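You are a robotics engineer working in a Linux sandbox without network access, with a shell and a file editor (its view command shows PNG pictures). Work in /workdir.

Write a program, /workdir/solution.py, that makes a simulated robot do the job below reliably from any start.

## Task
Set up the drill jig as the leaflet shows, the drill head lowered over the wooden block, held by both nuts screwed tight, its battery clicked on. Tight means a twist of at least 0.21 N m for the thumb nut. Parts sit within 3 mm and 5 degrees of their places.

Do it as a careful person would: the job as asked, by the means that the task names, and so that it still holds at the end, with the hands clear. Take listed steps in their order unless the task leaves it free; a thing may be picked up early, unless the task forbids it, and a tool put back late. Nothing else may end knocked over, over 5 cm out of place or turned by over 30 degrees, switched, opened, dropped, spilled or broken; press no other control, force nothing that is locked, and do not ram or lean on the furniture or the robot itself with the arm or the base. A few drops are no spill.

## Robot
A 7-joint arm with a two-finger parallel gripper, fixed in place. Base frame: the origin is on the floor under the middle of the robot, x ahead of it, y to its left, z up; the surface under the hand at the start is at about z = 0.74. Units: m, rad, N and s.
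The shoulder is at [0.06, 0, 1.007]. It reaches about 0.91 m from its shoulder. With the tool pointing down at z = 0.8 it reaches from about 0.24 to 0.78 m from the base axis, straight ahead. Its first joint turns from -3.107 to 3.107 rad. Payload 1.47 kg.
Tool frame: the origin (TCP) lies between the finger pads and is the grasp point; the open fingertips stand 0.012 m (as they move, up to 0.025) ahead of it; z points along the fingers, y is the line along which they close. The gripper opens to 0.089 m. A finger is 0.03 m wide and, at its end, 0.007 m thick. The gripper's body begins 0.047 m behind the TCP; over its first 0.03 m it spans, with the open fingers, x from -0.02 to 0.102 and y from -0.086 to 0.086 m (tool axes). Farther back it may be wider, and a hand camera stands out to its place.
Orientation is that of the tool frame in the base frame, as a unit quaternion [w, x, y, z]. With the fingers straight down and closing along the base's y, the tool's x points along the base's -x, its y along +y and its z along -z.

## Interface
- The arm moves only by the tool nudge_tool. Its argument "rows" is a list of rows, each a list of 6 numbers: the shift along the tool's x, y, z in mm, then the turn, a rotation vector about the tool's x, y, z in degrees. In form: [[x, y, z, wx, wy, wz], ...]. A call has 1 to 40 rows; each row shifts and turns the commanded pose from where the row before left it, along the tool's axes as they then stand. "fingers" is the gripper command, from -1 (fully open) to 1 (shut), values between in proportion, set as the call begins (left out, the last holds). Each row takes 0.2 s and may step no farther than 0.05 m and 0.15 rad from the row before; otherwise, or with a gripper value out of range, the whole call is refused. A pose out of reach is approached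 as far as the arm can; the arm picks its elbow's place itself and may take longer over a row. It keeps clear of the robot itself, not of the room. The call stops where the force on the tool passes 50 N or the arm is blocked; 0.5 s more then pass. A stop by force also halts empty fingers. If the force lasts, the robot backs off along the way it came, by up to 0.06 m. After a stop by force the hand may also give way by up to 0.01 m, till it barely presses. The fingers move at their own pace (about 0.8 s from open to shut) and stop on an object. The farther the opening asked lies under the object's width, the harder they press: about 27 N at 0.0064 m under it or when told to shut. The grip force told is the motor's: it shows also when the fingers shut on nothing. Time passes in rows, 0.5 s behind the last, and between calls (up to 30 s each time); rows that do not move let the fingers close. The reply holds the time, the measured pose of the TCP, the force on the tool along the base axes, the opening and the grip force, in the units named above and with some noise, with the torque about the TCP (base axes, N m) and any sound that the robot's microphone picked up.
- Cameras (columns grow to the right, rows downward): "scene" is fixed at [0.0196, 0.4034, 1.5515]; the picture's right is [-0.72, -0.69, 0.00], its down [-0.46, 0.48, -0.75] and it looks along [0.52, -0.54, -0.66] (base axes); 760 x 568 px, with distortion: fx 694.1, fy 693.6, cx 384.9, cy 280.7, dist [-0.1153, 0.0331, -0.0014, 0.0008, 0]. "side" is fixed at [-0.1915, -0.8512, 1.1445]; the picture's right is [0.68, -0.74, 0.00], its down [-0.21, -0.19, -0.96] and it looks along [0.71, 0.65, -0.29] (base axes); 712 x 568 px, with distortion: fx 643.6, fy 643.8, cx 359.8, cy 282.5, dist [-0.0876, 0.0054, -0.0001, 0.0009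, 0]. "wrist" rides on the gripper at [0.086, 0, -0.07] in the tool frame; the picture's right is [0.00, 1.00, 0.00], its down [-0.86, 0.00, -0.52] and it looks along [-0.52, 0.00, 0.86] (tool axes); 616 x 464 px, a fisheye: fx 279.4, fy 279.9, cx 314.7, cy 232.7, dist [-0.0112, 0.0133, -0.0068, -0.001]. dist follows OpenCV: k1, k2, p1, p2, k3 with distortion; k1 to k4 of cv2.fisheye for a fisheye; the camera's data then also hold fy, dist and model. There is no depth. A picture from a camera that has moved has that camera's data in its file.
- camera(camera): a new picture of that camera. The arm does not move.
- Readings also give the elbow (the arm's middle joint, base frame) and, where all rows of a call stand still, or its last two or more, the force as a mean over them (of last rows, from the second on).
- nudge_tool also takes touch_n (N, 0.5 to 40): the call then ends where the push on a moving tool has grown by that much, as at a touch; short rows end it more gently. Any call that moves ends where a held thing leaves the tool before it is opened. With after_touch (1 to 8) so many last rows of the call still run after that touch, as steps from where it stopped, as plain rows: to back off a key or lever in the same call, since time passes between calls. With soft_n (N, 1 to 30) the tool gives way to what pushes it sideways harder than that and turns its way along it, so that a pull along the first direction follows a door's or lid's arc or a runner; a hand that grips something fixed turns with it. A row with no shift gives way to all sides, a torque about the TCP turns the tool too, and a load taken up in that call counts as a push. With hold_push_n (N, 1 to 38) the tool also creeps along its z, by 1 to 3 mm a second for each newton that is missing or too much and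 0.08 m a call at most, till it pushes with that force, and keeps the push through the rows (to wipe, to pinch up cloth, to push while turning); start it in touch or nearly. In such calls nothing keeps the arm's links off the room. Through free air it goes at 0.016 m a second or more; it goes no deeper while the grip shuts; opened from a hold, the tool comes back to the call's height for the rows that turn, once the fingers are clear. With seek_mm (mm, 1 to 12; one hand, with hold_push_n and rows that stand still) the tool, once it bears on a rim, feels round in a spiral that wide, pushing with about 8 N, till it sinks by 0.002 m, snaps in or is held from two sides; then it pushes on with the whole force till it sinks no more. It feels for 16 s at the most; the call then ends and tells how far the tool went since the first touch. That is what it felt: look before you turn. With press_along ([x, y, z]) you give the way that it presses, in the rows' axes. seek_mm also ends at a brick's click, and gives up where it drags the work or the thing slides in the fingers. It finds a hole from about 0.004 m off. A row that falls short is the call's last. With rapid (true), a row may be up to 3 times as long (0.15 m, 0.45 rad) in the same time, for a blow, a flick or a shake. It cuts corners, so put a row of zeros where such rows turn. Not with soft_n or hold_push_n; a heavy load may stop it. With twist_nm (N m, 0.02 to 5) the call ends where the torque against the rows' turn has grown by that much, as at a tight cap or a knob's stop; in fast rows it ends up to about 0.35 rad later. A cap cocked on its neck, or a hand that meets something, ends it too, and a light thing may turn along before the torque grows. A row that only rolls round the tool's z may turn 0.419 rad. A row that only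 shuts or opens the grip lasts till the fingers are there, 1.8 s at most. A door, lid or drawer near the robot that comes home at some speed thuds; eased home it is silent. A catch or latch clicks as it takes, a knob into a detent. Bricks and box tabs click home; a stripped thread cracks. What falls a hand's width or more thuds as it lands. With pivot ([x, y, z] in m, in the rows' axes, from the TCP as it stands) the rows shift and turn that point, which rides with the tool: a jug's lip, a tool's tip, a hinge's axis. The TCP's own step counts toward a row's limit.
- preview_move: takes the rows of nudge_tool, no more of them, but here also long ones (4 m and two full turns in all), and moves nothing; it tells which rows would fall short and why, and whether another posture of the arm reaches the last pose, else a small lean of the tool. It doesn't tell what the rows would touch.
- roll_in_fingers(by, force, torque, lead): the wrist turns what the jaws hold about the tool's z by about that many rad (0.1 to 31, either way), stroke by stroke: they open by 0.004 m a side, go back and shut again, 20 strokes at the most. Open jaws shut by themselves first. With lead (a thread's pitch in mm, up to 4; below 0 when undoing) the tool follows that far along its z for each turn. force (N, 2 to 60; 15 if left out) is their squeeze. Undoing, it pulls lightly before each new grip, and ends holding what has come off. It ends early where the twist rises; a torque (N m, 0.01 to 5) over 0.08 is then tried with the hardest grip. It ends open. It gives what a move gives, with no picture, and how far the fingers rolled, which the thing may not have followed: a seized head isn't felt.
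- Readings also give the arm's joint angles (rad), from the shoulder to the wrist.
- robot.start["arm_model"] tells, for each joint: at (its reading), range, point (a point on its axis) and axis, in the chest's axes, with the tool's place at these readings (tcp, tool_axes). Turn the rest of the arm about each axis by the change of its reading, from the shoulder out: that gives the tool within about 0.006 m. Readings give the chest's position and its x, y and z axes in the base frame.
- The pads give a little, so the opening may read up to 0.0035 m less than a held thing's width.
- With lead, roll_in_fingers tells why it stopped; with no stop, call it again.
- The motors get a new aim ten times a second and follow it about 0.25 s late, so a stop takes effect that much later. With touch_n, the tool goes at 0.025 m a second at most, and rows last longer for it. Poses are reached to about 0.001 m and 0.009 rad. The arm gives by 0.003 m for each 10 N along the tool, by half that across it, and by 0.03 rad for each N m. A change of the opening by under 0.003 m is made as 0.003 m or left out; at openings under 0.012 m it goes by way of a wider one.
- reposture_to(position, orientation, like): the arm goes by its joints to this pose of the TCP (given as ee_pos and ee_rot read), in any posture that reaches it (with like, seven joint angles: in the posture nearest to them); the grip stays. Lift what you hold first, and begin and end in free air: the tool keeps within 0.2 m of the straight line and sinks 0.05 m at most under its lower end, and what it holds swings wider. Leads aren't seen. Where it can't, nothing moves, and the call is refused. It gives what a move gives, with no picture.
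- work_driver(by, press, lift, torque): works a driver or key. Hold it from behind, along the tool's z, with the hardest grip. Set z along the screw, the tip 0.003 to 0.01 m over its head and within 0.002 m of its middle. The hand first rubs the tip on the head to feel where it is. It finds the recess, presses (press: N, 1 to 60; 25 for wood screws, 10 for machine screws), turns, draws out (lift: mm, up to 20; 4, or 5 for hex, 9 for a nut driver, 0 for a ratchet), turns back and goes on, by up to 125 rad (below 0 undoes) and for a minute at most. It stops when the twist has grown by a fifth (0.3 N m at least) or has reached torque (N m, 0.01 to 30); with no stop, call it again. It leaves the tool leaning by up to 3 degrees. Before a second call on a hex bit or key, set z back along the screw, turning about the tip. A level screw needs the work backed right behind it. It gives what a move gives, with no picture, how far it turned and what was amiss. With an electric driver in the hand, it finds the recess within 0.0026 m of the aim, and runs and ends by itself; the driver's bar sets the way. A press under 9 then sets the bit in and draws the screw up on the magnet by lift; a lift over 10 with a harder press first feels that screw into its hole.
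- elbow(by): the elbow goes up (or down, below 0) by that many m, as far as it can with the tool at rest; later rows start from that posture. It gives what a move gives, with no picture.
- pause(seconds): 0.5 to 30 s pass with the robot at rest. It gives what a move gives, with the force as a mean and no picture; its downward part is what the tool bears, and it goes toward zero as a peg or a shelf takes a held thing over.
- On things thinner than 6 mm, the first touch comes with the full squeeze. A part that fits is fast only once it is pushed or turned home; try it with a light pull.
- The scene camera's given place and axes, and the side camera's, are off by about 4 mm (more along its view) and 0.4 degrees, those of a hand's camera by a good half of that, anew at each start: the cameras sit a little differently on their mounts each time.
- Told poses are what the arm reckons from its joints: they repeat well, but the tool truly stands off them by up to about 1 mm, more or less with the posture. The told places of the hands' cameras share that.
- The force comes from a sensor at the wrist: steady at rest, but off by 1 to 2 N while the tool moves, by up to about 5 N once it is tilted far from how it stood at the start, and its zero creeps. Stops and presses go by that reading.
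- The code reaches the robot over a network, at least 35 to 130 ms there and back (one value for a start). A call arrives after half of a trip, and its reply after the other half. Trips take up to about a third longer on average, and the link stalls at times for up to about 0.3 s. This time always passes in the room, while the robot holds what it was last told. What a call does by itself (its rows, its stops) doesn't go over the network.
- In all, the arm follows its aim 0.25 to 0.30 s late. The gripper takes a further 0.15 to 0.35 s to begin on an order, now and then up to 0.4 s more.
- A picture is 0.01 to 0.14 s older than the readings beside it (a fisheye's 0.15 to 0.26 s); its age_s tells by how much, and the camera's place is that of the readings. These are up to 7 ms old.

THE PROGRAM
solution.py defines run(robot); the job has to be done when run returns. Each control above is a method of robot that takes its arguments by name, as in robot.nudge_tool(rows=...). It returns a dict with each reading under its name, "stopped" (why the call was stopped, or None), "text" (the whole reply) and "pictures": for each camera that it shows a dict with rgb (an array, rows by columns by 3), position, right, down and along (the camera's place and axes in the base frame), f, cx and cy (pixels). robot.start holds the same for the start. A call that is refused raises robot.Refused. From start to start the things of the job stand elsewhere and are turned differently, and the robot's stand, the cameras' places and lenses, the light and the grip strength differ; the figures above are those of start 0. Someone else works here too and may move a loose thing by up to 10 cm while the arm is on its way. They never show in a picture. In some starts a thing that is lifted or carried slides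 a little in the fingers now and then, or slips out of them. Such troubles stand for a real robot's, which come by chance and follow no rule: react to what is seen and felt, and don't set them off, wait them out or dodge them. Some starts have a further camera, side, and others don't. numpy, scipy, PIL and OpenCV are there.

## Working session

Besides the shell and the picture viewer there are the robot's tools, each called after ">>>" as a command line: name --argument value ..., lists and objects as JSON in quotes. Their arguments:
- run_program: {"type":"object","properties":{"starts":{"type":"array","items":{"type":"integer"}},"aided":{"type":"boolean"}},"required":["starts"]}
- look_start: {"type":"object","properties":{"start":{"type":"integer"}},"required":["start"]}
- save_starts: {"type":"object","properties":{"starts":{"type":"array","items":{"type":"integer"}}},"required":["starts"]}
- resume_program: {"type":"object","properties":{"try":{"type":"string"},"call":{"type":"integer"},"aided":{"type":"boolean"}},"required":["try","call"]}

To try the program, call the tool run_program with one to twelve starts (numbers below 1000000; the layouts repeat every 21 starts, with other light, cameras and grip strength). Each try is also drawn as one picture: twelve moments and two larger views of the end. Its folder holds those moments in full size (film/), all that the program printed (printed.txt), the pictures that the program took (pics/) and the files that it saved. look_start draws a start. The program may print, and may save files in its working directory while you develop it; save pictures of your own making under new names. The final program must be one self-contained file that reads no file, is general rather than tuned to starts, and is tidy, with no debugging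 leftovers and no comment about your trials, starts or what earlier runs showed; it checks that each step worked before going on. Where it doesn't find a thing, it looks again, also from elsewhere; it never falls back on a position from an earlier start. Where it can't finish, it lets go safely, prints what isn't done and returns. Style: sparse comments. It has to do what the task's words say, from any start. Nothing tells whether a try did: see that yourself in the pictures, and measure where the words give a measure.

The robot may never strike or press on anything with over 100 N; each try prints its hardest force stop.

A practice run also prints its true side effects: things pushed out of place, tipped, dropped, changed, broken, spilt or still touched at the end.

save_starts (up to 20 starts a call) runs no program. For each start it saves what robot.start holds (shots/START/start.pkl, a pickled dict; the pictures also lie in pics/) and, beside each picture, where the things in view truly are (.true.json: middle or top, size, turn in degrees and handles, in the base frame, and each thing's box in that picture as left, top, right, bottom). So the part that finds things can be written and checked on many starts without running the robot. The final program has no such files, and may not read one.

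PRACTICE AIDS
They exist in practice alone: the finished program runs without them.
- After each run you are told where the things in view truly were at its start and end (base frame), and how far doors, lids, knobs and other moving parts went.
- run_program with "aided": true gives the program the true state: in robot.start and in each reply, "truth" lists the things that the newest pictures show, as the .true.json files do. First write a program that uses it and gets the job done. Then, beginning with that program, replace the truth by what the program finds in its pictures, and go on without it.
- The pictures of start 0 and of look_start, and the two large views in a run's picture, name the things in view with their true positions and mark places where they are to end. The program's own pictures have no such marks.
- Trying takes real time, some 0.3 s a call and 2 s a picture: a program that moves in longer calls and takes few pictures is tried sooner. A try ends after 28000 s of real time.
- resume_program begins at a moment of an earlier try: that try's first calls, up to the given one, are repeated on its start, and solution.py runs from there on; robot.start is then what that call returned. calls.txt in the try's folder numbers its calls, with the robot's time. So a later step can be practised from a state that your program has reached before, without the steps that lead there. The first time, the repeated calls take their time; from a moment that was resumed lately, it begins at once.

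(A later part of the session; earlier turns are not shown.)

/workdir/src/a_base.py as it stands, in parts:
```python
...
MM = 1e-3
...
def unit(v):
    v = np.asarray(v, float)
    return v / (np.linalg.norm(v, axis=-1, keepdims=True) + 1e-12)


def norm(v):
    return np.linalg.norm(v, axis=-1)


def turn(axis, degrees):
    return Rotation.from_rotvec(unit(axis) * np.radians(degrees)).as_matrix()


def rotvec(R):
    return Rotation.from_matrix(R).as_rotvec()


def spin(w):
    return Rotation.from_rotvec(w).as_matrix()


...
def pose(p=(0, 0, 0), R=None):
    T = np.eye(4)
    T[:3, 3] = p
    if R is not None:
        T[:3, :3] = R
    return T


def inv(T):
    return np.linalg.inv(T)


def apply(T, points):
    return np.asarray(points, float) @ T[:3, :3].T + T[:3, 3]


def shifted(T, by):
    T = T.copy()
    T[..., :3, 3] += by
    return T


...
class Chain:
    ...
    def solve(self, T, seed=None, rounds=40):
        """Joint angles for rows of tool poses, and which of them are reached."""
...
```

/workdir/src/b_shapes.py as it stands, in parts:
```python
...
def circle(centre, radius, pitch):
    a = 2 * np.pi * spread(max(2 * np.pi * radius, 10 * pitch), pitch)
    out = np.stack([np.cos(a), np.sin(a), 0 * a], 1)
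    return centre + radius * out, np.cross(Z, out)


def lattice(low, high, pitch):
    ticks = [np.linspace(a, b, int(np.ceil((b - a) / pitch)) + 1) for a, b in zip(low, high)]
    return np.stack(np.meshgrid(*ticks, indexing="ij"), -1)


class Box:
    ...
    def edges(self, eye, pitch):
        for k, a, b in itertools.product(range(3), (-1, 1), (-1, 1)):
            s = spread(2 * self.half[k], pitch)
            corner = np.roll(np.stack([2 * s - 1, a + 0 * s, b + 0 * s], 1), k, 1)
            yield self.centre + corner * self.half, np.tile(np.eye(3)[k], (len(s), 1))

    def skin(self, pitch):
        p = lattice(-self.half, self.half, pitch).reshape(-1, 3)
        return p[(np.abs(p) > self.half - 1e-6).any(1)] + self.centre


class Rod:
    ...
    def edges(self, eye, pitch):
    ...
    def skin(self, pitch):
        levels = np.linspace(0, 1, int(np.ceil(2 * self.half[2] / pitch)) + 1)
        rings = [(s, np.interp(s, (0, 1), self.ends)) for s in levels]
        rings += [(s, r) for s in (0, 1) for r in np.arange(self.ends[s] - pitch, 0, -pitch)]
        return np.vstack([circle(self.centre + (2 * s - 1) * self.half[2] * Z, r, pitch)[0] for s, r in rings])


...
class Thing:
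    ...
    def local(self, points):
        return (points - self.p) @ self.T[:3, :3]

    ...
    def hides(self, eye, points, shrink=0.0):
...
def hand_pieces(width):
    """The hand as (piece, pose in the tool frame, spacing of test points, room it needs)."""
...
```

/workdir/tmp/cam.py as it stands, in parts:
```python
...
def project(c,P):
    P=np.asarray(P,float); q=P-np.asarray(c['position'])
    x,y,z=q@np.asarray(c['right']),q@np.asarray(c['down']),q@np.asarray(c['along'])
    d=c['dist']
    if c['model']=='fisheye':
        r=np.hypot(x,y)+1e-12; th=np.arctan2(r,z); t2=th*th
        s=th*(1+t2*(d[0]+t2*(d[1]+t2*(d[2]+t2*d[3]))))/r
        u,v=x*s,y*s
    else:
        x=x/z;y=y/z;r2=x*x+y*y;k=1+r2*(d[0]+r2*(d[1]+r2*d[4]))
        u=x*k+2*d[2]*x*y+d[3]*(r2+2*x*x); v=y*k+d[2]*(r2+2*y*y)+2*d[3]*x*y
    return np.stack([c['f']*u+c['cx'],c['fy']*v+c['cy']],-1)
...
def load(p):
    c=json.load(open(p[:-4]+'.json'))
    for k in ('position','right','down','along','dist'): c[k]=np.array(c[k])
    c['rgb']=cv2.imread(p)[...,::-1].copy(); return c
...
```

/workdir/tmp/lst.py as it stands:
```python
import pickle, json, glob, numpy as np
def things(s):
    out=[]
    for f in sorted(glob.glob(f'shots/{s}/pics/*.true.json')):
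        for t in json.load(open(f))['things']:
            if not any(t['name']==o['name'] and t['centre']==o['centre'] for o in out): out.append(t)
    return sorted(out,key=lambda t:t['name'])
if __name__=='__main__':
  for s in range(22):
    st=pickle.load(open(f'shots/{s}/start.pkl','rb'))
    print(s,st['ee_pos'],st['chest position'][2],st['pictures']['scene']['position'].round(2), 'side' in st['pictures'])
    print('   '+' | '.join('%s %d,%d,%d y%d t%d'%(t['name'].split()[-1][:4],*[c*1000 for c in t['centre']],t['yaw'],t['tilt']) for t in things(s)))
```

>>> run_program --starts '[0,1,3,4,5,7,9,10,12,15,17,20]' --aided true

```text
start 0: the program ran to its end; ended at 36 s after 30 calls; force stops 0; side effects: none; picture: runs/008_start0/film.png
truly, at the start (base frame, m): waste board middle [0.716, -0.08, 0.746], turned 18.0 degrees; wooden block middle [0.422, 0.019, 0.749], turned -37.0 degrees; stop pin middle [0.679, 0.104, 0.764], turned 142.0 degrees; depth sleeve middle [0.615, 0.18, 0.797], turned -90.0 degrees; thick washer middle [0.52, -0.385, 0.758], turned -90.0 degrees; stop pin middle [0.636, -0.154, 0.764], turned -101.0 degrees; depth sleeve middle [0.615, 0.12, 0.797], turned -90.0 degrees; thick washer middle [0.51, -0.455, 0.75], turned -86.0 degrees; small drill head middle [0.641, -0.456, 0.771], turned -149.0 degrees; thumb nut middle [0.358, -0.435, 0.748], turned -112.0 degrees; thumb nut middle [0.316, -0.527, 0.748], turned 95.0 degrees; battery pack middle [0.665, -0.297, 0.757], turned -151.0 degrees
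truly, at the end (base frame, m): waste board middle [0.716, -0.08, 0.746], turned 18.0 degrees; wooden block middle [0.422, 0.019, 0.749], turned -37.0 degrees; stop pin middle [0.679, 0.104, 0.764], turned 142.0 degrees; depth sleeve middle [0.615, 0.18, 0.797], turned -90.0 degrees; thick washer middle [0.52, -0.385, 0.758], turned -90.0 degrees; stop pin middle [0.636, -0.154, 0.764], turned -101.0 degrees; depth sleeve middle [0.615, 0.12, 0.797], turned -90.0 degrees; thick washer middle [0.51, -0.455, 0.75], turned -86.0 degrees; small drill head middle [0.641, -0.456, 0.771], turned -149.0 degrees; thumb nut middle [0.358, -0.435, 0.748], turned -112.0 degrees; thumb nut middle [0.316, -0.527, 0.748], turned 95.0 degrees; battery pack middle [0.665, -0.297, 0.757], turned -151.0 degrees; leaflet middle [0.897, -0.026, 0.873], turned -90.0 degrees

start 1: the program ran to its end; ended at 39 s after 30 calls; force stops 0; side effects: none; picture: runs/008_start1/film.png
truly, at the start (base frame, m): waste board middle [0.411, -0.192, 0.746], turned -63.0 degrees; wooden block middle [0.416, 0.066, 0.749], turned 111.0 degrees; stop pin middle [0.654, -0.287, 0.764], turned -129.0 degrees; depth sleeve middle [0.615, 0.08, 0.797], turned -90.0 degrees; thick washer middle [0.531, -0.482, 0.756], turned -89.0 degrees; stop pin middle [0.612, -0.285, 0.764], turned -131.0 degrees; depth sleeve middle [0.615, 0.02, 0.797], turned -90.0 degrees; thick washer middle [0.516, -0.55, 0.755], turned -110.0 degrees; small drill head middle [0.61, -0.555, 0.827], turned -90.0 degrees; thumb nut middle [0.412, -0.481, 0.748], turned -95.0 degrees; thumb nut middle [0.438, -0.636, 0.748], turned -91.0 degrees; battery pack middle [0.73, -0.559, 0.757], turned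 -49.0 degrees
truly, at the end (base frame, m): waste board middle [0.411, -0.192, 0.746], turned -63.0 degrees; wooden block middle [0.416, 0.066, 0.749], turned 111.0 degrees; stop pin middle [0.654, -0.287, 0.764], turned -129.0 degrees; depth sleeve middle [0.615, 0.08, 0.797], turned -90.0 degrees; thick washer middle [0.531, -0.482, 0.756], turned -89.0 degrees; stop pin middle [0.612, -0.285, 0.764], turned -131.0 degrees; depth sleeve middle [0.615, 0.02, 0.797], turned -90.0 degrees; thick washer middle [0.516, -0.55, 0.755], turned -110.0 degrees; small drill head middle [0.61, -0.555, 0.827], turned -90.0 degrees; thumb nut middle [0.412, -0.481, 0.748], turned -95.0 degrees; thumb nut middle [0.438, -0.636, 0.748], turned -91.0 degrees; battery pack middle [0.73, -0.559, 0.757], turned -49.0 degrees; leaflet middle [0.88, -0.135, 0.873], turned -70.0 degrees

start 3: the program ran to its end; ended at 38 s after 30 calls; force stops 0; side effects: none; picture: runs/008_start3/film.png
truly, at the start (base frame, m): waste board middle [0.781, -0.02, 0.746], turned 67.0 degrees; wooden block middle [0.759, 0.236, 0.749], turned -111.0 degrees; stop pin middle [0.565, 0.038, 0.764], turned 63.0 degrees; depth sleeve middle [0.665, 0.23, 0.797], turned -90.0 degrees; thick washer middle [0.573, -0.331, 0.758], turned -87.0 degrees; stop pin middle [0.578, 0.243, 0.764], turned 29.0 degrees; depth sleeve middle [0.665, 0.17, 0.797], turned -90.0 degrees; thick washer middle [0.576, -0.387, 0.758], turned -95.0 degrees; small drill head middle [0.655, -0.433, 0.771], turned 68.0 degrees; thumb nut middle [0.459, -0.298, 0.748], turned 32.0 degrees; thumb nut middle [0.427, -0.449, 0.748], turned 44.0 degrees; battery pack middle [0.79, -0.305, 0.757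], turned 112.0 degrees
truly, at the end (base frame, m): waste board middle [0.781, -0.02, 0.746], turned 67.0 degrees; wooden block middle [0.759, 0.236, 0.749], turned -111.0 degrees; stop pin middle [0.565, 0.038, 0.764], turned 63.0 degrees; depth sleeve middle [0.665, 0.23, 0.797], turned -90.0 degrees; thick washer middle [0.573, -0.331, 0.758], turned -87.0 degrees; stop pin middle [0.578, 0.243, 0.764], turned 29.0 degrees; depth sleeve middle [0.665, 0.17, 0.797], turned -90.0 degrees; thick washer middle [0.576, -0.387, 0.758], turned -95.0 degrees; small drill head middle [0.655, -0.433, 0.771], turned 68.0 degrees; thumb nut middle [0.459, -0.298, 0.748], turned 32.0 degrees; thumb nut middle [0.427, -0.449, 0.748], turned 44.0 degrees; battery pack middle [0.79, -0.305, 0.757], turned 112.0 degrees; leaflet middle [0.965, -0.02, 0.873], turned -84.0 degrees

start 4: the program ran to its end; ended at 37 s after 30 calls; force stops 0; side effects: none; picture: runs/008_start4/film.png
truly, at the start (base frame, m): waste board middle [0.693, -0.184, 0.746], turned 172.0 degrees; wooden block middle [0.422, 0.24, 0.749], turned 23.0 degrees; stop pin middle [0.473, 0.022, 0.764], turned 7.0 degrees; depth sleeve middle [0.615, 0.28, 0.797], turned -90.0 degrees; thick washer middle [0.52, -0.285, 0.758], turned -90.0 degrees; stop pin middle [0.508, -0.239, 0.75], turned -50.0 degrees; depth sleeve middle [0.615, 0.22, 0.797], turned -90.0 degrees; thick washer middle [0.51, -0.352, 0.754], turned -87.0 degrees; small drill head middle [0.678, -0.451, 0.763], turned -41.0 degrees; thumb nut middle [0.499, -0.41, 0.756], turned 163.0 degrees; thumb nut middle [0.46, -0.357, 0.748], turned 65.0 degrees; battery pack middle [0.421, -0.218, 0.757],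 turned 135.0 degrees
truly, at the end (base frame, m): waste board middle [0.693, -0.184, 0.746], turned 172.0 degrees; wooden block middle [0.422, 0.24, 0.749], turned 23.0 degrees; stop pin middle [0.473, 0.022, 0.764], turned 7.0 degrees; depth sleeve middle [0.615, 0.28, 0.797], turned -90.0 degrees; thick washer middle [0.52, -0.285, 0.758], turned -90.0 degrees; stop pin middle [0.508, -0.239, 0.75], turned -50.0 degrees; depth sleeve middle [0.615, 0.22, 0.797], turned -90.0 degrees; thick washer middle [0.51, -0.352, 0.754], turned -87.0 degrees; small drill head middle [0.678, -0.451, 0.763], turned -41.0 degrees; thumb nut middle [0.499, -0.41, 0.756], turned 163.0 degrees; thumb nut middle [0.46, -0.357, 0.748], turned 65.0 degrees; battery pack middle [0.421, -0.218, 0.757], turned 135.0 degrees; leaflet middle [0.889, 0.13, 0.873], turned -111.0 degrees

start 5: the program ran to its end; ended at 37 s after 30 calls; force stops 0; side effects: none; picture: runs/008_start5/film.png
truly, at the start (base frame, m): waste board middle [0.709, -0.05, 0.746], turned -80.0 degrees; wooden block middle [0.481, 0.078, 0.749], turned -156.0 degrees; stop pin middle [0.44, -0.068, 0.764], turned 122.0 degrees; depth sleeve middle [0.615, 0.08, 0.797], turned -90.0 degrees; thick washer middle [0.517, -0.485, 0.758], turned -82.0 degrees; stop pin middle [0.729, 0.045, 0.764], turned -162.0 degrees; depth sleeve middle [0.615, 0.02, 0.797], turned -90.0 degrees; thick washer middle [0.516, -0.581, 0.75], turned -97.0 degrees; small drill head middle [0.683, -0.371, 0.765], turned 179.0 degrees; thumb nut middle [0.454, -0.522, 0.748], turned 8.0 degrees; thumb nut middle [0.585, -0.642, 0.756], turned -132.0 degrees; battery pack middle [0.414, -0.646, 0.757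], turned 76.0 degrees
truly, at the end (base frame, m): waste board middle [0.709, -0.05, 0.746], turned -80.0 degrees; wooden block middle [0.481, 0.078, 0.749], turned -156.0 degrees; stop pin middle [0.44, -0.068, 0.764], turned 122.0 degrees; depth sleeve middle [0.615, 0.08, 0.797], turned -90.0 degrees; thick washer middle [0.517, -0.485, 0.758], turned -82.0 degrees; stop pin middle [0.729, 0.045, 0.764], turned -162.0 degrees; depth sleeve middle [0.615, 0.02, 0.797], turned -90.0 degrees; thick washer middle [0.516, -0.581, 0.75], turned -97.0 degrees; small drill head middle [0.683, -0.371, 0.765], turned 179.0 degrees; thumb nut middle [0.454, -0.522, 0.748], turned 8.0 degrees; thumb nut middle [0.585, -0.642, 0.756], turned -132.0 degrees; battery pack middle [0.414, -0.646, 0.757], turned 76.0 degrees; leaflet middle [0.911, -0.152, 0.873], turned -97.0 degrees

start 7: the program ran to its end; ended at 39 s after 30 calls; force stops 0; side effects: none; picture: runs/008_start7/film.png
truly, at the start (base frame, m): waste board middle [0.421, 0.01, 0.746], turned 24.0 degrees; wooden block middle [0.45, 0.151, 0.749], turned 3.0 degrees; stop pin middle [0.652, -0.204, 0.764], turned -179.0 degrees; depth sleeve middle [0.615, 0.18, 0.797], turned -90.0 degrees; thick washer middle [0.529, -0.388, 0.757], turned -99.0 degrees; stop pin middle [0.674, -0.104, 0.764], turned 29.0 degrees; depth sleeve middle [0.615, 0.12, 0.797], turned -90.0 degrees; thick washer middle [0.522, -0.433, 0.758], turned -89.0 degrees; small drill head middle [0.687, -0.426, 0.763], turned -163.0 degrees; thumb nut middle [0.5, -0.513, 0.756], turned -57.0 degrees; thumb nut middle [0.675, -0.613, 0.748], turned 14.0 degrees; battery pack middle [0.401, -0.358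, 0.757], turned 104.0 degrees
truly, at the end (base frame, m): waste board middle [0.421, 0.01, 0.746], turned 24.0 degrees; wooden block middle [0.45, 0.151, 0.749], turned 3.0 degrees; stop pin middle [0.652, -0.204, 0.764], turned -179.0 degrees; depth sleeve middle [0.615, 0.18, 0.797], turned -90.0 degrees; thick washer middle [0.529, -0.388, 0.757], turned -99.0 degrees; stop pin middle [0.674, -0.104, 0.764], turned 29.0 degrees; depth sleeve middle [0.615, 0.12, 0.797], turned -90.0 degrees; thick washer middle [0.522, -0.433, 0.758], turned -89.0 degrees; small drill head middle [0.687, -0.426, 0.763], turned -163.0 degrees; thumb nut middle [0.5, -0.513, 0.756], turned -57.0 degrees; thumb nut middle [0.675, -0.613, 0.748], turned 14.0 degrees; battery pack middle [0.401, -0.358, 0.757], turned 104.0 degrees; leaflet middle [0.877, -0.104, 0.873], turned -102.0 degrees

start 9: the program ran to its end; ended at 37 s after 30 calls; force stops 0; side effects: none; picture: runs/008_start9/film.png
truly, at the start (base frame, m): waste board middle [0.506, -0.006, 0.746], turned -50.0 degrees; wooden block middle [0.781, 0.089, 0.749], turned 105.0 degrees; stop pin middle [0.797, -0.119, 0.764], turned 8.0 degrees; depth sleeve middle [0.715, 0.18, 0.797], turned -90.0 degrees; thick washer middle [0.619, -0.376, 0.757], turned -84.0 degrees; stop pin middle [0.735, -0.063, 0.764], turned -123.0 degrees; depth sleeve middle [0.715, 0.12, 0.797], turned -90.0 degrees; thick washer middle [0.619, -0.455, 0.75], turned -105.0 degrees; small drill head middle [0.78, -0.449, 0.76], turned -89.0 degrees; thumb nut middle [0.486, -0.368, 0.748], turned 131.0 degrees; thumb nut middle [0.476, -0.512, 0.748], turned 125.0 degrees; battery pack middle [0.675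, -0.599, 0.757], turned 103.0 degrees
truly, at the end (base frame, m): waste board middle [0.506, -0.006, 0.746], turned -50.0 degrees; wooden block middle [0.781, 0.089, 0.749], turned 105.0 degrees; stop pin middle [0.797, -0.119, 0.764], turned 8.0 degrees; depth sleeve middle [0.715, 0.18, 0.797], turned -90.0 degrees; thick washer middle [0.619, -0.376, 0.757], turned -84.0 degrees; stop pin middle [0.735, -0.063, 0.764], turned -123.0 degrees; depth sleeve middle [0.715, 0.12, 0.797], turned -90.0 degrees; thick washer middle [0.619, -0.455, 0.75], turned -105.0 degrees; small drill head middle [0.78, -0.449, 0.76], turned -89.0 degrees; thumb nut middle [0.486, -0.368, 0.748], turned 131.0 degrees; thumb nut middle [0.476, -0.512, 0.748], turned 125.0 degrees; battery pack middle [0.675, -0.599, 0.757], turned 103.0 degrees; leaflet middle [0.991, -0.075, 0.873], turned -74.0 degrees

start 10: the program ran to its end; ended at 38 s after 30 calls; force stops 0; side effects: none; picture: runs/008_start10/film.png
truly, at the start (base frame, m): waste board middle [0.733, 0.046, 0.746], turned 62.0 degrees; wooden block middle [0.76, 0.201, 0.749], turned -113.0 degrees; stop pin middle [0.578, 0.208, 0.764], turned -59.0 degrees; depth sleeve middle [0.665, 0.33, 0.797], turned -90.0 degrees; thick washer middle [0.563, -0.231, 0.757], turned -93.0 degrees; stop pin middle [0.612, 0.257, 0.764], turned 108.0 degrees; depth sleeve middle [0.665, 0.27, 0.797], turned -90.0 degrees; thick washer middle [0.564, -0.286, 0.758], turned -93.0 degrees; small drill head middle [0.757, -0.085, 0.764], turned 116.0 degrees; thumb nut middle [0.608, -0.333, 0.748], turned 117.0 degrees; thumb nut middle [0.739, -0.392, 0.748], turned -82.0 degrees; battery pack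 middle [0.716, -0.517, 0.757], turned -139.0 degrees
truly, at the end (base frame, m): waste board middle [0.733, 0.046, 0.746], turned 62.0 degrees; wooden block middle [0.76, 0.201, 0.749], turned -113.0 degrees; stop pin middle [0.578, 0.208, 0.764], turned -59.0 degrees; depth sleeve middle [0.665, 0.33, 0.797], turned -90.0 degrees; thick washer middle [0.563, -0.231, 0.757], turned -93.0 degrees; stop pin middle [0.612, 0.257, 0.764], turned 108.0 degrees; depth sleeve middle [0.665, 0.27, 0.797], turned -90.0 degrees; thick washer middle [0.564, -0.286, 0.758], turned -93.0 degrees; small drill head middle [0.757, -0.085, 0.764], turned 116.0 degrees; thumb nut middle [0.608, -0.333, 0.748], turned 117.0 degrees; thumb nut middle [0.739, -0.392, 0.748], turned -82.0 degrees; battery pack middle [0.716, -0.517, 0.757], turned -139.0 degrees; leaflet middle [0.93, 0.098, 0.873], turned -86.0 degrees

start 12: the program ran to its end; ended at 41 s after 30 calls; force stops 0; side effects: none; picture: runs/008_start12/film.png
truly, at the start (base frame, m): waste board middle [0.814, -0.155, 0.746], turned 54.0 degrees; wooden block middle [0.45, 0.234, 0.749], turned 40.0 degrees; stop pin middle [0.496, 0.015, 0.764], turned -98.0 degrees; depth sleeve middle [0.665, 0.23, 0.797], turned -90.0 degrees; thick washer middle [0.567, -0.333, 0.758], turned -92.0 degrees; stop pin middle [0.725, 0.145, 0.764], turned 129.0 degrees; depth sleeve middle [0.665, 0.17, 0.797], turned -90.0 degrees; thick washer middle [0.568, -0.418, 0.75], turned -96.0 degrees; small drill head middle [0.604, -0.41, 0.771], turned 159.0 degrees; thumb nut middle [0.397, -0.423, 0.748], turned -50.0 degrees; thumb nut middle [0.434, -0.504, 0.748], turned -12.0 degrees; battery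 pack middle [0.609, -0.561, 0.757], turned 80.0 degrees
truly, at the end (base frame, m): waste board middle [0.814, -0.155, 0.746], turned 54.0 degrees; wooden block middle [0.45, 0.234, 0.749], turned 40.0 degrees; stop pin middle [0.496, 0.015, 0.764], turned -98.0 degrees; depth sleeve middle [0.665, 0.23, 0.797], turned -90.0 degrees; thick washer middle [0.567, -0.333, 0.758], turned -92.0 degrees; stop pin middle [0.725, 0.145, 0.764], turned 129.0 degrees; depth sleeve middle [0.665, 0.17, 0.797], turned -90.0 degrees; thick washer middle [0.568, -0.418, 0.75], turned -96.0 degrees; small drill head middle [0.604, -0.41, 0.771], turned 159.0 degrees; thumb nut middle [0.397, -0.423, 0.748], turned -50.0 degrees; thumb nut middle [0.434, -0.504, 0.748], turned -12.0 degrees; battery pack middle [0.609, -0.561, 0.757], turned 80.0 degrees

start 15: the program ran to its end; ended at 35 s after 30 calls; force stops 0; side effects: none; picture: runs/008_start15/film.png
truly, at the start (base frame, m): waste board middle [0.72, -0.09, 0.746], turned 109.0 degrees; wooden block middle [0.709, 0.317, 0.749], turned -78.0 degrees; stop pin middle [0.73, 0.074, 0.764], turned 153.0 degrees; depth sleeve middle [0.665, 0.23, 0.797], turned -90.0 degrees; thick washer middle [0.569, -0.337, 0.758], turned -68.0 degrees; stop pin middle [0.6, 0.077, 0.764], turned -171.0 degrees; depth sleeve middle [0.665, 0.17, 0.797], turned -90.0 degrees; thick washer middle [0.559, -0.382, 0.756], turned -90.0 degrees; small drill head middle [0.724, -0.519, 0.763], turned -72.0 degrees; thumb nut middle [0.54, -0.449, 0.752], turned 163.0 degrees; thumb nut middle [0.591, -0.502, 0.756], turned -114.0 degrees; battery pack middle [0.775, -0.263, 0.757], turned -140.0 degrees
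truly, at the end (base frame, m): waste board middle [0.72, -0.09, 0.746], turned 109.0 degrees; wooden block middle [0.709, 0.317, 0.749], turned -78.0 degrees; stop pin middle [0.73, 0.074, 0.764], turned 153.0 degrees; depth sleeve middle [0.665, 0.23, 0.797], turned -90.0 degrees; thick washer middle [0.569, -0.337, 0.758], turned -68.0 degrees; stop pin middle [0.6, 0.077, 0.764], turned -171.0 degrees; depth sleeve middle [0.665, 0.17, 0.797], turned -90.0 degrees; thick washer middle [0.559, -0.382, 0.756], turned -90.0 degrees; small drill head middle [0.724, -0.519, 0.763], turned -72.0 degrees; thumb nut middle [0.54, -0.449, 0.752], turned 163.0 degrees; thumb nut middle [0.591, -0.502, 0.756], turned -114.0 degrees; battery pack middle [0.775, -0.263, 0.757], turned -140.0 degrees; leaflet middle [0.933, 0.062, 0.873], turned -81.0 degrees

start 17: the program ran to its end; ended at 36 s after 30 calls; force stops 0; side effects: none; picture: runs/008_start17/film.png
truly, at the start (base frame, m): waste board middle [0.732, 0.012, 0.746], turned -177.0 degrees; wooden block middle [0.306, 0.066, 0.749], turned 112.0 degrees; stop pin middle [0.546, 0.106, 0.764], turned 98.0 degrees; depth sleeve middle [0.615, 0.18, 0.797], turned -90.0 degrees; thick washer middle [0.52, -0.385, 0.758], turned -90.0 degrees; stop pin middle [0.678, -0.313, 0.764], turned -164.0 degrees; depth sleeve middle [0.615, 0.12, 0.797], turned -90.0 degrees; thick washer middle [0.529, -0.481, 0.75], turned -86.0 degrees; small drill head middle [0.765, -0.468, 0.763], turned -112.0 degrees; thumb nut middle [0.36, -0.31, 0.748], turned 70.0 degrees; thumb nut middle [0.407, -0.395, 0.748], turned -8.0 degrees; battery pack middle [0.548, -0.337, 0.757], turned 92.0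 degrees
truly, at the end (base frame, m): waste board middle [0.732, 0.012, 0.746], turned -177.0 degrees; wooden block middle [0.306, 0.066, 0.749], turned 112.0 degrees; stop pin middle [0.546, 0.106, 0.764], turned 98.0 degrees; depth sleeve middle [0.615, 0.18, 0.797], turned -90.0 degrees; thick washer middle [0.52, -0.385, 0.758], turned -90.0 degrees; stop pin middle [0.678, -0.313, 0.764], turned -164.0 degrees; depth sleeve middle [0.615, 0.12, 0.797], turned -90.0 degrees; thick washer middle [0.529, -0.481, 0.75], turned -86.0 degrees; small drill head middle [0.765, -0.468, 0.763], turned -112.0 degrees; thumb nut middle [0.36, -0.31, 0.748], turned 70.0 degrees; thumb nut middle [0.407, -0.395, 0.748], turned -8.0 degrees; battery pack middle [0.548, -0.337, 0.757], turned 92.0 degrees

start 20: the program ran to its end; ended at 39 s after 30 calls; force stops 0; side effects: none; picture: runs/008_start20/film.png
truly, at the start (base frame, m): waste board middle [0.568, 0.124, 0.746], turned -142.0 degrees; wooden block middle [0.434, 0.102, 0.749], turned 87.0 degrees; stop pin middle [0.743, -0.183, 0.764], turned -171.0 degrees; depth sleeve middle [0.715, 0.23, 0.797], turned -90.0 degrees; thick washer middle [0.618, -0.333, 0.758], turned -64.0 degrees; stop pin middle [0.74, 0.109, 0.764], turned -77.0 degrees; depth sleeve middle [0.715, 0.17, 0.797], turned -90.0 degrees; thick washer middle [0.62, -0.385, 0.759], turned -90.0 degrees; small drill head middle [0.626, -0.457, 0.771], turned -99.0 degrees; thumb nut middle [0.557, -0.459, 0.749], turned 52.0 degrees; thumb nut middle [0.569, -0.57, 0.748], turned 65.0 degrees; battery pack middle [0.47, -0.251, 0.757], turned -100.0 degrees
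truly, at the end (base frame, m): waste board middle [0.568, 0.124, 0.746], turned -142.0 degrees; wooden block middle [0.434, 0.102, 0.749], turned 87.0 degrees; stop pin middle [0.743, -0.183, 0.764], turned -171.0 degrees; depth sleeve middle [0.715, 0.23, 0.797], turned -90.0 degrees; thick washer middle [0.618, -0.333, 0.758], turned -64.0 degrees; stop pin middle [0.74, 0.109, 0.764], turned -77.0 degrees; depth sleeve middle [0.715, 0.17, 0.797], turned -90.0 degrees; thick washer middle [0.62, -0.385, 0.759], turned -90.0 degrees; small drill head middle [0.626, -0.457, 0.771], turned -99.0 degrees; thumb nut middle [0.557, -0.459, 0.749], turned 52.0 degrees; thumb nut middle [0.569, -0.57, 0.748], turned 65.0 degrees; battery pack middle [0.47, -0.251, 0.757], turned -100.0 degrees; leaflet middle [0.908, 0.053, 0.873], turned -80.0 degrees
```

```bash
df -h /workdir | tail -1
```

```text
/dev/vda        252G  1.9G   80G   3% /
```

```bash
cd /workdir; cat > src/c_view.py <<'E'


# ---------------------------------------------------------------- pictures

class Lens:
    """The hand camera: its rays, its place on the tool, and the bench colour that other colours are told from."""

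    def __init__(self, picture, tool):
        self.focal, self.middle = np.array([picture["f"], picture["fy"]]), np.array([picture["cx"], picture["cy"]])
        self.bend = np.append(np.array(picture["dist"])[::-1], 1)
        self.size = picture["rgb"].shape[:2]
        flat = (np.indices(self.size)[::-1].transpose(1, 2, 0) - self.middle) / self.focal
        angles = np.linspace(0, 1.5, 500)
        off = np.interp(norm(flat), angles * np.polyval(self.bend, angles ** 2), angles)
        self.rays = np.dstack([unit(flat) * np.sin(off)[..., None], np.cos(off)])
        self.circle = norm(flat * self.focal) < 0.485 * self.size[1]
        self.told = inv(tool) @ self.frame(picture)
        self.mount = self.told.copy()
        self.bench = None

    @staticmethod
    def frame(picture):
        axes = np.stack([picture["right"], picture["down"], picture["along"]], 1)
        return pose(picture["position"], Rotation.from_matrix(axes).as_matrix())

    def pixels(self, p):
        r = norm(p[..., :2]) + 1e-12
        off = np.minimum(np.arctan2(r, p[..., 2]), 1.5)
        return p[..., :2] * (off * np.polyval(self.bend, off ** 2) / r)[..., None] * self.focal + self.middle

    def clear_of_hand(self, width):
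        mask = np.zeros(self.size, np.uint8)
        for piece, T, _, _ in hand_pieces(width)[:-4]:
            uv = self.pixels(apply(inv(self.mount) @ T, piece.skin(0.01)))
            cv2.fillConvexPoly(mask, cv2.convexHull(np.rint(uv).astype(np.int32)), 1)
        return self.circle & (cv2.dilate(mask, np.ones((5, 5))) == 0)

    def learn_bench(self, views):
        tones = np.vstack([v.tones()[v.clear][::20] for v in views])
        for _ in range(4):
            self.bench = np.median(tones, 0)
            off = norm(tones[:, :2] - self.bench[:2])
            tones = tones[off < np.percentile(off, 80)]


class View:
    def __init__(self, lens, picture, tcp, width):
        self.lens = lens
        self.tool = pose(tcp, lens.frame(picture)[:3, :3] @ lens.told[:3, :3].T)
        self.image = cv2.GaussianBlur(picture["rgb"].astype(np.float32), (0, 0), 0.7)
        self.clear = lens.clear_of_hand(width)
        self.shares = None

    @property
    def T(self):
        return self.tool @ self.lens.mount

    @property
    def eye(self):
        return self.T[:3, 3]

    def pixels(self, points):
        return self.lens.pixels(apply(inv(self.T), points))

    def pixel_size(self, point):
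        return norm(point - self.eye) / self.lens.focal[0]

    def at(self, layer, uv):
        rows, columns = self.lens.size
        u, v = np.rint(uv[..., 0]).astype(int), np.rint(uv[..., 1]).astype(int)
        return layer[v.clip(0, rows - 1), u.clip(0, columns - 1)] * ((v > 1) & (v < rows - 2))

    def tones(self):
        """Per pixel: red and blue against green, and brightness, all as logarithms."""
        r, g, b = np.log(self.image + 5).transpose(2, 0, 1)
        return np.dstack([r - g, b - g, g])

    def share(self, colours):
        """Per pixel, how likely it has one of these colours."""
        if self.shares is None:
            tones = self.tones() - self.lens.bench.astype(np.float32)
            bench = self.clear & (norm(tones[..., :2]) < 0.06)
            if bench.sum() > 3000:
                tones[..., 2] -= np.median(tones[bench, 2])
            odds = {}
            for name, blobs in COLOURS.items():
                odds[name] = sum((1 + np.sum(((tones - b[:3]) / b[3:]) ** 2, -1) / 8) ** -6 / b[3:].prod()
                                 for b in np.float32(blobs))
            total = sum(odds.values())
            self.shares = {name: (o / total).astype(np.float16) for name, o in odds.items()}
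        return sum(self.shares[c].astype(np.float32) for c in colours)

    def outline(self, thing, others, pitch=2.5):
        """The thing's visible edges: points, their pixels and the pixel direction across them."""
        eye = self.eye
        pitch = max(pitch * self.pixel_size(thing.p), thing.shape.radius / 45)
        points, along = thing.shape.edges(thing.local(eye), pitch)
        points, along = apply(thing.T, points), along @ thing.T[:3, :3].T
        seen = self.at(self.clear, self.pixels(points)) & ~thing.hides(eye, points, 0.1 * MM)
        for other in others:
            seen[seen] = ~other.hides(eye, points[seen] + 2 * MM * unit(eye - points[seen]))
        points, along = points[seen], along[seen]
        uv = self.pixels(points)
        return points, uv, unit(self.pixels(points + 1e-4 * along) - uv)[:, ::-1] * [1, -1]

    def nearest_edges(self, uv, across, reach):
        """How many pixels off the picture's edge lies from each point, and how clear that edge is."""
        half = int(2 * (2.5 * reach + 1.5))
        steps = np.arange(-half, half + 1) / 2
        profile = 0
        for side in (-1, 0, 1):
            p = np.float32((uv + side * across[:, ::-1] * [1, -1])[:, None] + steps[:, None] * across[:, None])
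            profile = profile + cv2.remap(self.image, p[..., 0], p[..., 1], cv2.INTER_CUBIC) / 3
        slope = norm(profile[:, 2:] - profile[:, :-2]) / np.sqrt(profile[:, 1:-1].mean((1, 2)) + 20)[:, None]
        a, b, c = slope[:, :-2], slope[:, 1:-1], slope[:, 2:]
        offset = steps[2:-2] + np.clip(0.25 * (a - c) / np.minimum(a - 2 * b + c, -1e-6), -0.3, 0.3)
        clarity = np.clip((b - 0.25) / 1.0, 0, 1) * ((b >= a) & (b > c) & self.at(self.clear, p[:, 2:-2]))
        best = np.arange(len(uv)), np.argmax(clarity * np.exp(-(offset / reach) ** 2 / 4), 1)
        return offset[best], clarity[best]

    def edge_terms(self, thing, others, reach):
        """Edge points, pixels that each moves per metre, the pixels it is off, and its weight."""
        points, uv, across = self.outline(thing, others)
        if not len(points):
            return points, points, np.zeros(0), np.zeros(0)
        offset, clarity = self.nearest_edges(uv, across, reach)
        moved = self.pixels(points[:, None] + 1e-5 * np.eye(3)) - uv[:, None]
        slope = np.sum(moved * across[:, None], -1) / 1e-5
        return points, slope, offset, clarity / (1 + (offset / reach) ** 2) ** 2


def stiffness(shift_mm, turn_degrees, axes=np.eye(3)):
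    """How firmly a pose is believed, from its expected errors along and about the given axes."""
    errors = np.hstack([np.broadcast_to(shift_mm, 3) * MM, np.radians(np.broadcast_to(turn_degrees, 3))])
    frame = np.kron(np.eye(2), axes)
    return frame @ np.diag(errors ** -2.0) @ frame.T


def twist(A, B):
    return np.hstack([B[:3, 3] - A[:3, 3], rotvec(B[:3, :3] @ A[:3, :3].T)])


def twisted(T, by):
    return pose(T[:3, 3] + by[:3], spin(by[3:]) @ T[:3, :3])


def align(thing, views, others, belief, reaches=(3, 2, 1.5, 1, 1, 0.7, 0.7)):
    """Moves the thing's pose onto the edges in the pictures; gives the share of its edges that were met."""
    expected, met = thing.T, 0.0
    for reach in reaches:
        points, slope, offset, weight = map(np.concatenate, zip(*(v.edge_terms(thing, others, reach) for v in views)))
        J = np.hstack([slope, np.cross(points - thing.p, slope)])
        step = np.linalg.solve(J.T @ (J * weight[:, None]) + belief,
                               J.T @ (weight * offset) + belief @ twist(thing.T, expected))
        thing.T, met = twisted(thing.T, step), weight.sum() / (len(weight) + 5)
    return met


def calibrate(lens, jig, views, others):
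    """Finds the camera's place on the tool together with the jig's pose."""
    expected = jig.T
    belief = np.zeros((12, 12))
    belief[:6, :6] = stiffness((20, 20, 0.3), (0.02, 0.02, 5))
    belief[6:, 6:] = stiffness(2.5, 0.25)
    for reach in (5, 4, 3, 3, 2, 2, 1.5, 1, 1, 0.7, 0.7, 0.5, 0.5):
        H, b = belief.copy(), belief @ np.hstack([twist(jig.T, expected), twist(lens.mount, lens.told)])
        for view in views:
            points, slope, offset, weight = view.edge_terms(jig, others, reach)
            R = view.tool[:3, :3]
            J = np.hstack([slope, np.cross(points - jig.p, slope), -slope @ R, -np.cross(points - view.eye, slope) @ R])
            H += J.T @ (J * weight[:, None])
            b += J.T @ (weight * offset)
        step = np.linalg.solve(H, b)
        jig.T, lens.mount = twisted(jig.T, step[:6]), twisted(lens.mount, step[6:])
E
cat > tmp/dev.py <<'E'
import sys,pickle,glob,json,time,os
sys.path.insert(0,'/workdir/tmp')
for f in sorted(glob.glob('/workdir/src/*.py')): exec(compile(open(f).read(),f,'exec'))
import cam
from lst import things as true_things
np.set_printoptions(precision=2,suppress=True,linewidth=200)
STARTS=[0,1,3,4,5,7,9,10,12,15,17,20]
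KIND={'waste board':'board','wooden block':'block','stop pin':'pin','depth sleeve':'sleeve','thick washer':'washer','small drill head':'head','thumb nut':'nut','battery pack':'battery'}
def tool_of(r):
    q=r['ee_rot']; return pose(r['ee_pos'],Rotation.from_quat(q[1:]+q[:1]).as_matrix())
def survey(s):
    st=pickle.load(open(f'/workdir/shots/{s}/start.pkl','rb')); L=pickle.load(open(f'/workdir/runs/008_start{s}/log.pkl','rb'))
    lens=Lens(st['pictures']['wrist'],tool_of(st)); V=[View(lens,c,r['ee_pos'],r['width']) for r,c,_ in L]; lens.learn_bench(V[:6])
    return lens,V,L
def true_jig(s):
    o=np.mean([t['centre'] for t in true_things(s%21) if 'sleeve' in t['name']],0)-[.08,.35,0]
    return pose([o[0],o[1],.756],turn(Z,-90))
def true_world(s):
    J=true_jig(s); W=[Thing('jig',J)]
    for k,d in (('stand',(75,-255)),('tray',(-15,-260)),('sleeve rack',(80,350)),('pin rack',(80,213))): W.append(Thing(k,shifted(J,np.array([*d,-16])*MM)))
    for t in true_things(s%21):
        th=Thing(KIND[t['name']],pose(t['centre'],turn(Z,t['yaw'])@turn(X,t['tilt']))); th.tilt=t['tilt']; W.append(th)
    return W
def overlay(v,things,P=None,half=.1,N=400,others=()):
    if P is None: k=1; c=np.array([308,232]); im=v.image.copy(); sz=(616,464)
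    else:
        c=v.pixels(np.asarray(P,float)); k=N/2/(half/v.pixel_size(P)); sz=(N,N)
        im=cv2.warpAffine(v.image,np.array([[k,0,N/2-k*c[0]],[0,k,N/2-k*c[1]]]),sz,flags=cv2.INTER_CUBIC)
    im=(255*(im.clip(0,255)/255.)**0.7).astype('uint8')
    for t in things:
        for a in (v.outline(t,[o for o in others if o is not t],pitch=min(2.5,5/k))[1]-c)*k+np.array(sz)/2: cv2.circle(im,(int(round(a[0])),int(round(a[1]))),0,(0,255,255),-1)
    return im
E
cat > tmp/t.py <<'E'
from dev import *
S={}
for s in STARTS:
    lens,V,L=survey(s); W=true_world(s); jig=W[0]; out=[]
    D=np.array([c['position']-apply(v.tool,[.086,0,-.07]) for v,(r,c,_) in zip(V,L)])
    calibrate(lens,jig,V[6:]+V[2:4],[])
    e=twist(true_jig(s),jig.T); m=twist(pose([.086,0,-.07],lens.told[:3,:3]),lens.mount)
    print(s,'jig',e[:3]*1000,'%.2f'%np.degrees(e[5]),'d',D[6:].mean(0)*1000,'mount',m[:3]*1000,np.degrees(m[3:]),lens.bench)
    for t in W:
        if getattr(t,'tilt',0)>0 and t.kind!='head': continue
        o=[u for u in W if u is not t]
        if t.kind=='pin rack':
            T0=t.T; align(t,V,o,stiffness(10,3)); print('    pin rack',twist(T0,t.T)[:3]*1000) if s<4 else 0
        for v in V:
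            tn=v.tones()-lens.bench; b=v.clear&(norm(tn[...,:2])<.06); tn[...,2]-=np.median(tn[b,2])
            _,uv,_=v.outline(t,[],1); edge=np.zeros(v.clear.shape,np.uint8)
            for a in uv: cv2.circle(edge,(int(round(a[0])),int(round(a[1]))),2,1,-1)
            for pc in t.shape.pieces:
                p=apply(t.T,pc.skin(.003 if t.shape.radius<.06 else .008)); uv=v.pixels(p); ok=v.at(v.clear&(edge==0),uv)
                for u in W: ok&=~u.hides(v.eye,p,.0002 if u is t else -.002)
                uv=np.rint(uv[ok]).astype(int); S.setdefault((pc.colour,t.kind),[]).append(tn[uv[:,1],uv[:,0]])
            if t is jig:
                p=lattice([.3,-.6,.74],[.75,.3,.74],.008).reshape(-1,3); uv=v.pixels(p); ok=v.at(v.clear,uv)
                for u in W: ok&=~u.hides(v.eye,p,-.003)
                uv=np.rint(uv[ok]).astype(int); S.setdefault(('bench','bench'),[]).append(tn[uv[:,1],uv[:,0]])
S={k:np.vstack(v) for k,v in S.items()}; pickle.dump(S,open('tmp/tones.pkl','wb'))
for k,v in sorted(S.items()):
    if len(v): print(k,len(v),*np.percentile(v,[3,50,97],axis=0).T)
E
time python3 tmp/t.py
```

```text
0 jig [-0.26  0.41 -0.21] 0.06 d [-1.03 -0.32  0.29] mount [-3.44 -0.01  1.78] [0.14 0.09 0.08] [-0.18 -0.12  4.86]
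    pin rack [-2.1   2.73  0.85]
1 jig [-0.19 -0.59 -0.04] -0.11 d [-0.46 -0.63  0.09] mount [-1.77 -0.46  0.08] [-0.03 -0.13  0.16] [-0.09 -0.15  4.58]
    pin rack [-1.57  1.48  0.35]
3 jig [-0.5  -0.47 -0.36] -0.06 d [-0.44 -1.09  0.22] mount [-3.37 -0.62 -0.44] [-0.01 -0.09  0.04] [-0.2  -0.1   4.78]
    pin rack [0.13 1.49 0.55]
4 jig [-0.18 -0.31 -0.09] -0.04 d [ 0.11 -1.02  0.21] mount [ 1.04  2.95 -4.84] [-0.22  0.01  0.3 ] [-0.18 -0.12  4.91]
5 jig [ 0.09  0.08 -0.09] 0.00 d [-1.19 -0.47  0.28] mount [-0.22  0.36 -1.94] [ 0.18  0.05 -0.27] [-0.24 -0.12  4.58]
7 jig [-0.36 -0.5   0.28] -0.04 d [-0.68  0.05  0.2 ] mount [-1.62  0.55 -2.52] [ 0.11 -0.2  -0.43] [-0.19 -0.15  4.77]
9 jig [-0.12 -0.37  0.15] 0.01 d [ 0.85 -0.68  0.44] mount [-0.55 -1.58 -2.14] [ 0.06 -0.   -0.25] [-0.22 -0.1   4.69]
10 jig [-0.04  0.29 -0.15] 0.06 d [0.53 0.77 0.17] mount [ 0.19  1.24 -3.41] [-0.06 -0.08 -0.11] [-0.18 -0.13  4.77]
12 jig [-0.25 -0.1  -0.28] -0.03 d [-0.66 -0.76  0.2 ] mount [-1.64 -2.91  0.35] [-0.15  0.08  0.12] [-0.19 -0.16  4.57]
15 jig [ 0.08 -0.8  -0.24] -0.09 d [ 0.68 -0.41  0.17] mount [-2.9  -1.29 -1.09] [-0.21 -0.25 -0.09] [-0.18 -0.14  4.71]
17 jig [ 0.08  0.21 -0.19] 0.01 d [ 0.21 -0.87  0.36] mount [-1.57  0.62 -0.17] [0.03 0.08 0.08] [-0.17 -0.18  4.72]
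20 jig [ 0.14  0.52 -0.08] 0.18 d [-0.48 -0.67  0.38] mount [-1.23 -0.38  1.75] [-0.19 -0.22 -0.18] [-0.14 -0.16  4.72]
('bench', 'bench') 322713 [-0.02  0.    0.03] [-0.02  0.    0.03] [-0.24  0.01  0.17]
('blue', 'pin rack') 26692 [-0.2  -0.05  0.03] [0.01 0.35 0.42] [-1.28 -0.32 -0.17]
('blue', 'sleeve rack') 1787 [-0.08 -0.03  0.11] [0.28 0.35 0.39] [-0.78 -0.54 -0.28]
('blue', 'stand') 9183 [-0.19 -0.08  0.03] [0.29 0.36 0.41] [-1.24 -0.52 -0.24]
('blue', 'tray') 6276 [-0.09 -0.04  0.04] [0.29 0.34 0.38] [-0.65 -0.31 -0.14]
('brass', 'nut') 3375 [0.11 0.36 0.41] [-0.87 -0.57 -0.13] [-0.99 -0.01  0.61]
('brass', 'pin') 3174 [0.2  0.28 0.41] [-0.88 -0.72 -0.39] [-0.74 -0.56  0.38]
('brown', 'board') 6960 [0.37 0.42 0.44] [-0.12 -0.09 -0.06] [-1.   -0.33 -0.24]
('grey', 'battery') 7988 [0.14 0.17 0.21] [0.09 0.15 0.18] [-1.32 -0.69 -0.35]
('grey', 'head') 9311 [-0.    0.16  0.19] [-0.    0.15  0.24] [-1.26 -0.29  0.49]
('grey', 'jig') 43696 [0.1  0.19 0.21] [0.08 0.13 0.17] [-1.53 -0.08  0.21]
('grey', 'stand') 125 [-0.02  0.07  0.12] [0.16 0.22 0.27] [-0.85 -0.63 -0.4 ]
('grey', 'washer') 473 [0.16 0.17 0.19] [0.14 0.16 0.17] [0.07 0.39 0.67]
('orange', 'battery') 3078 [0.6  0.77 0.84] [-0.84 -0.64 -0.31] [-1.37 -0.86 -0.57]
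('red', 'sleeve') 16771 [0.74 1.31 1.49] [-0.14 -0.05  0.19] [-2.14 -1.36 -0.93]
('wood', 'block') 4717 [0.25 0.28 0.3 ] [-0.12 -0.05 -0.02] [-0.51  0.45  0.54]
real	0m47.734s
user	0m47.552s
sys	0m0.244s
```

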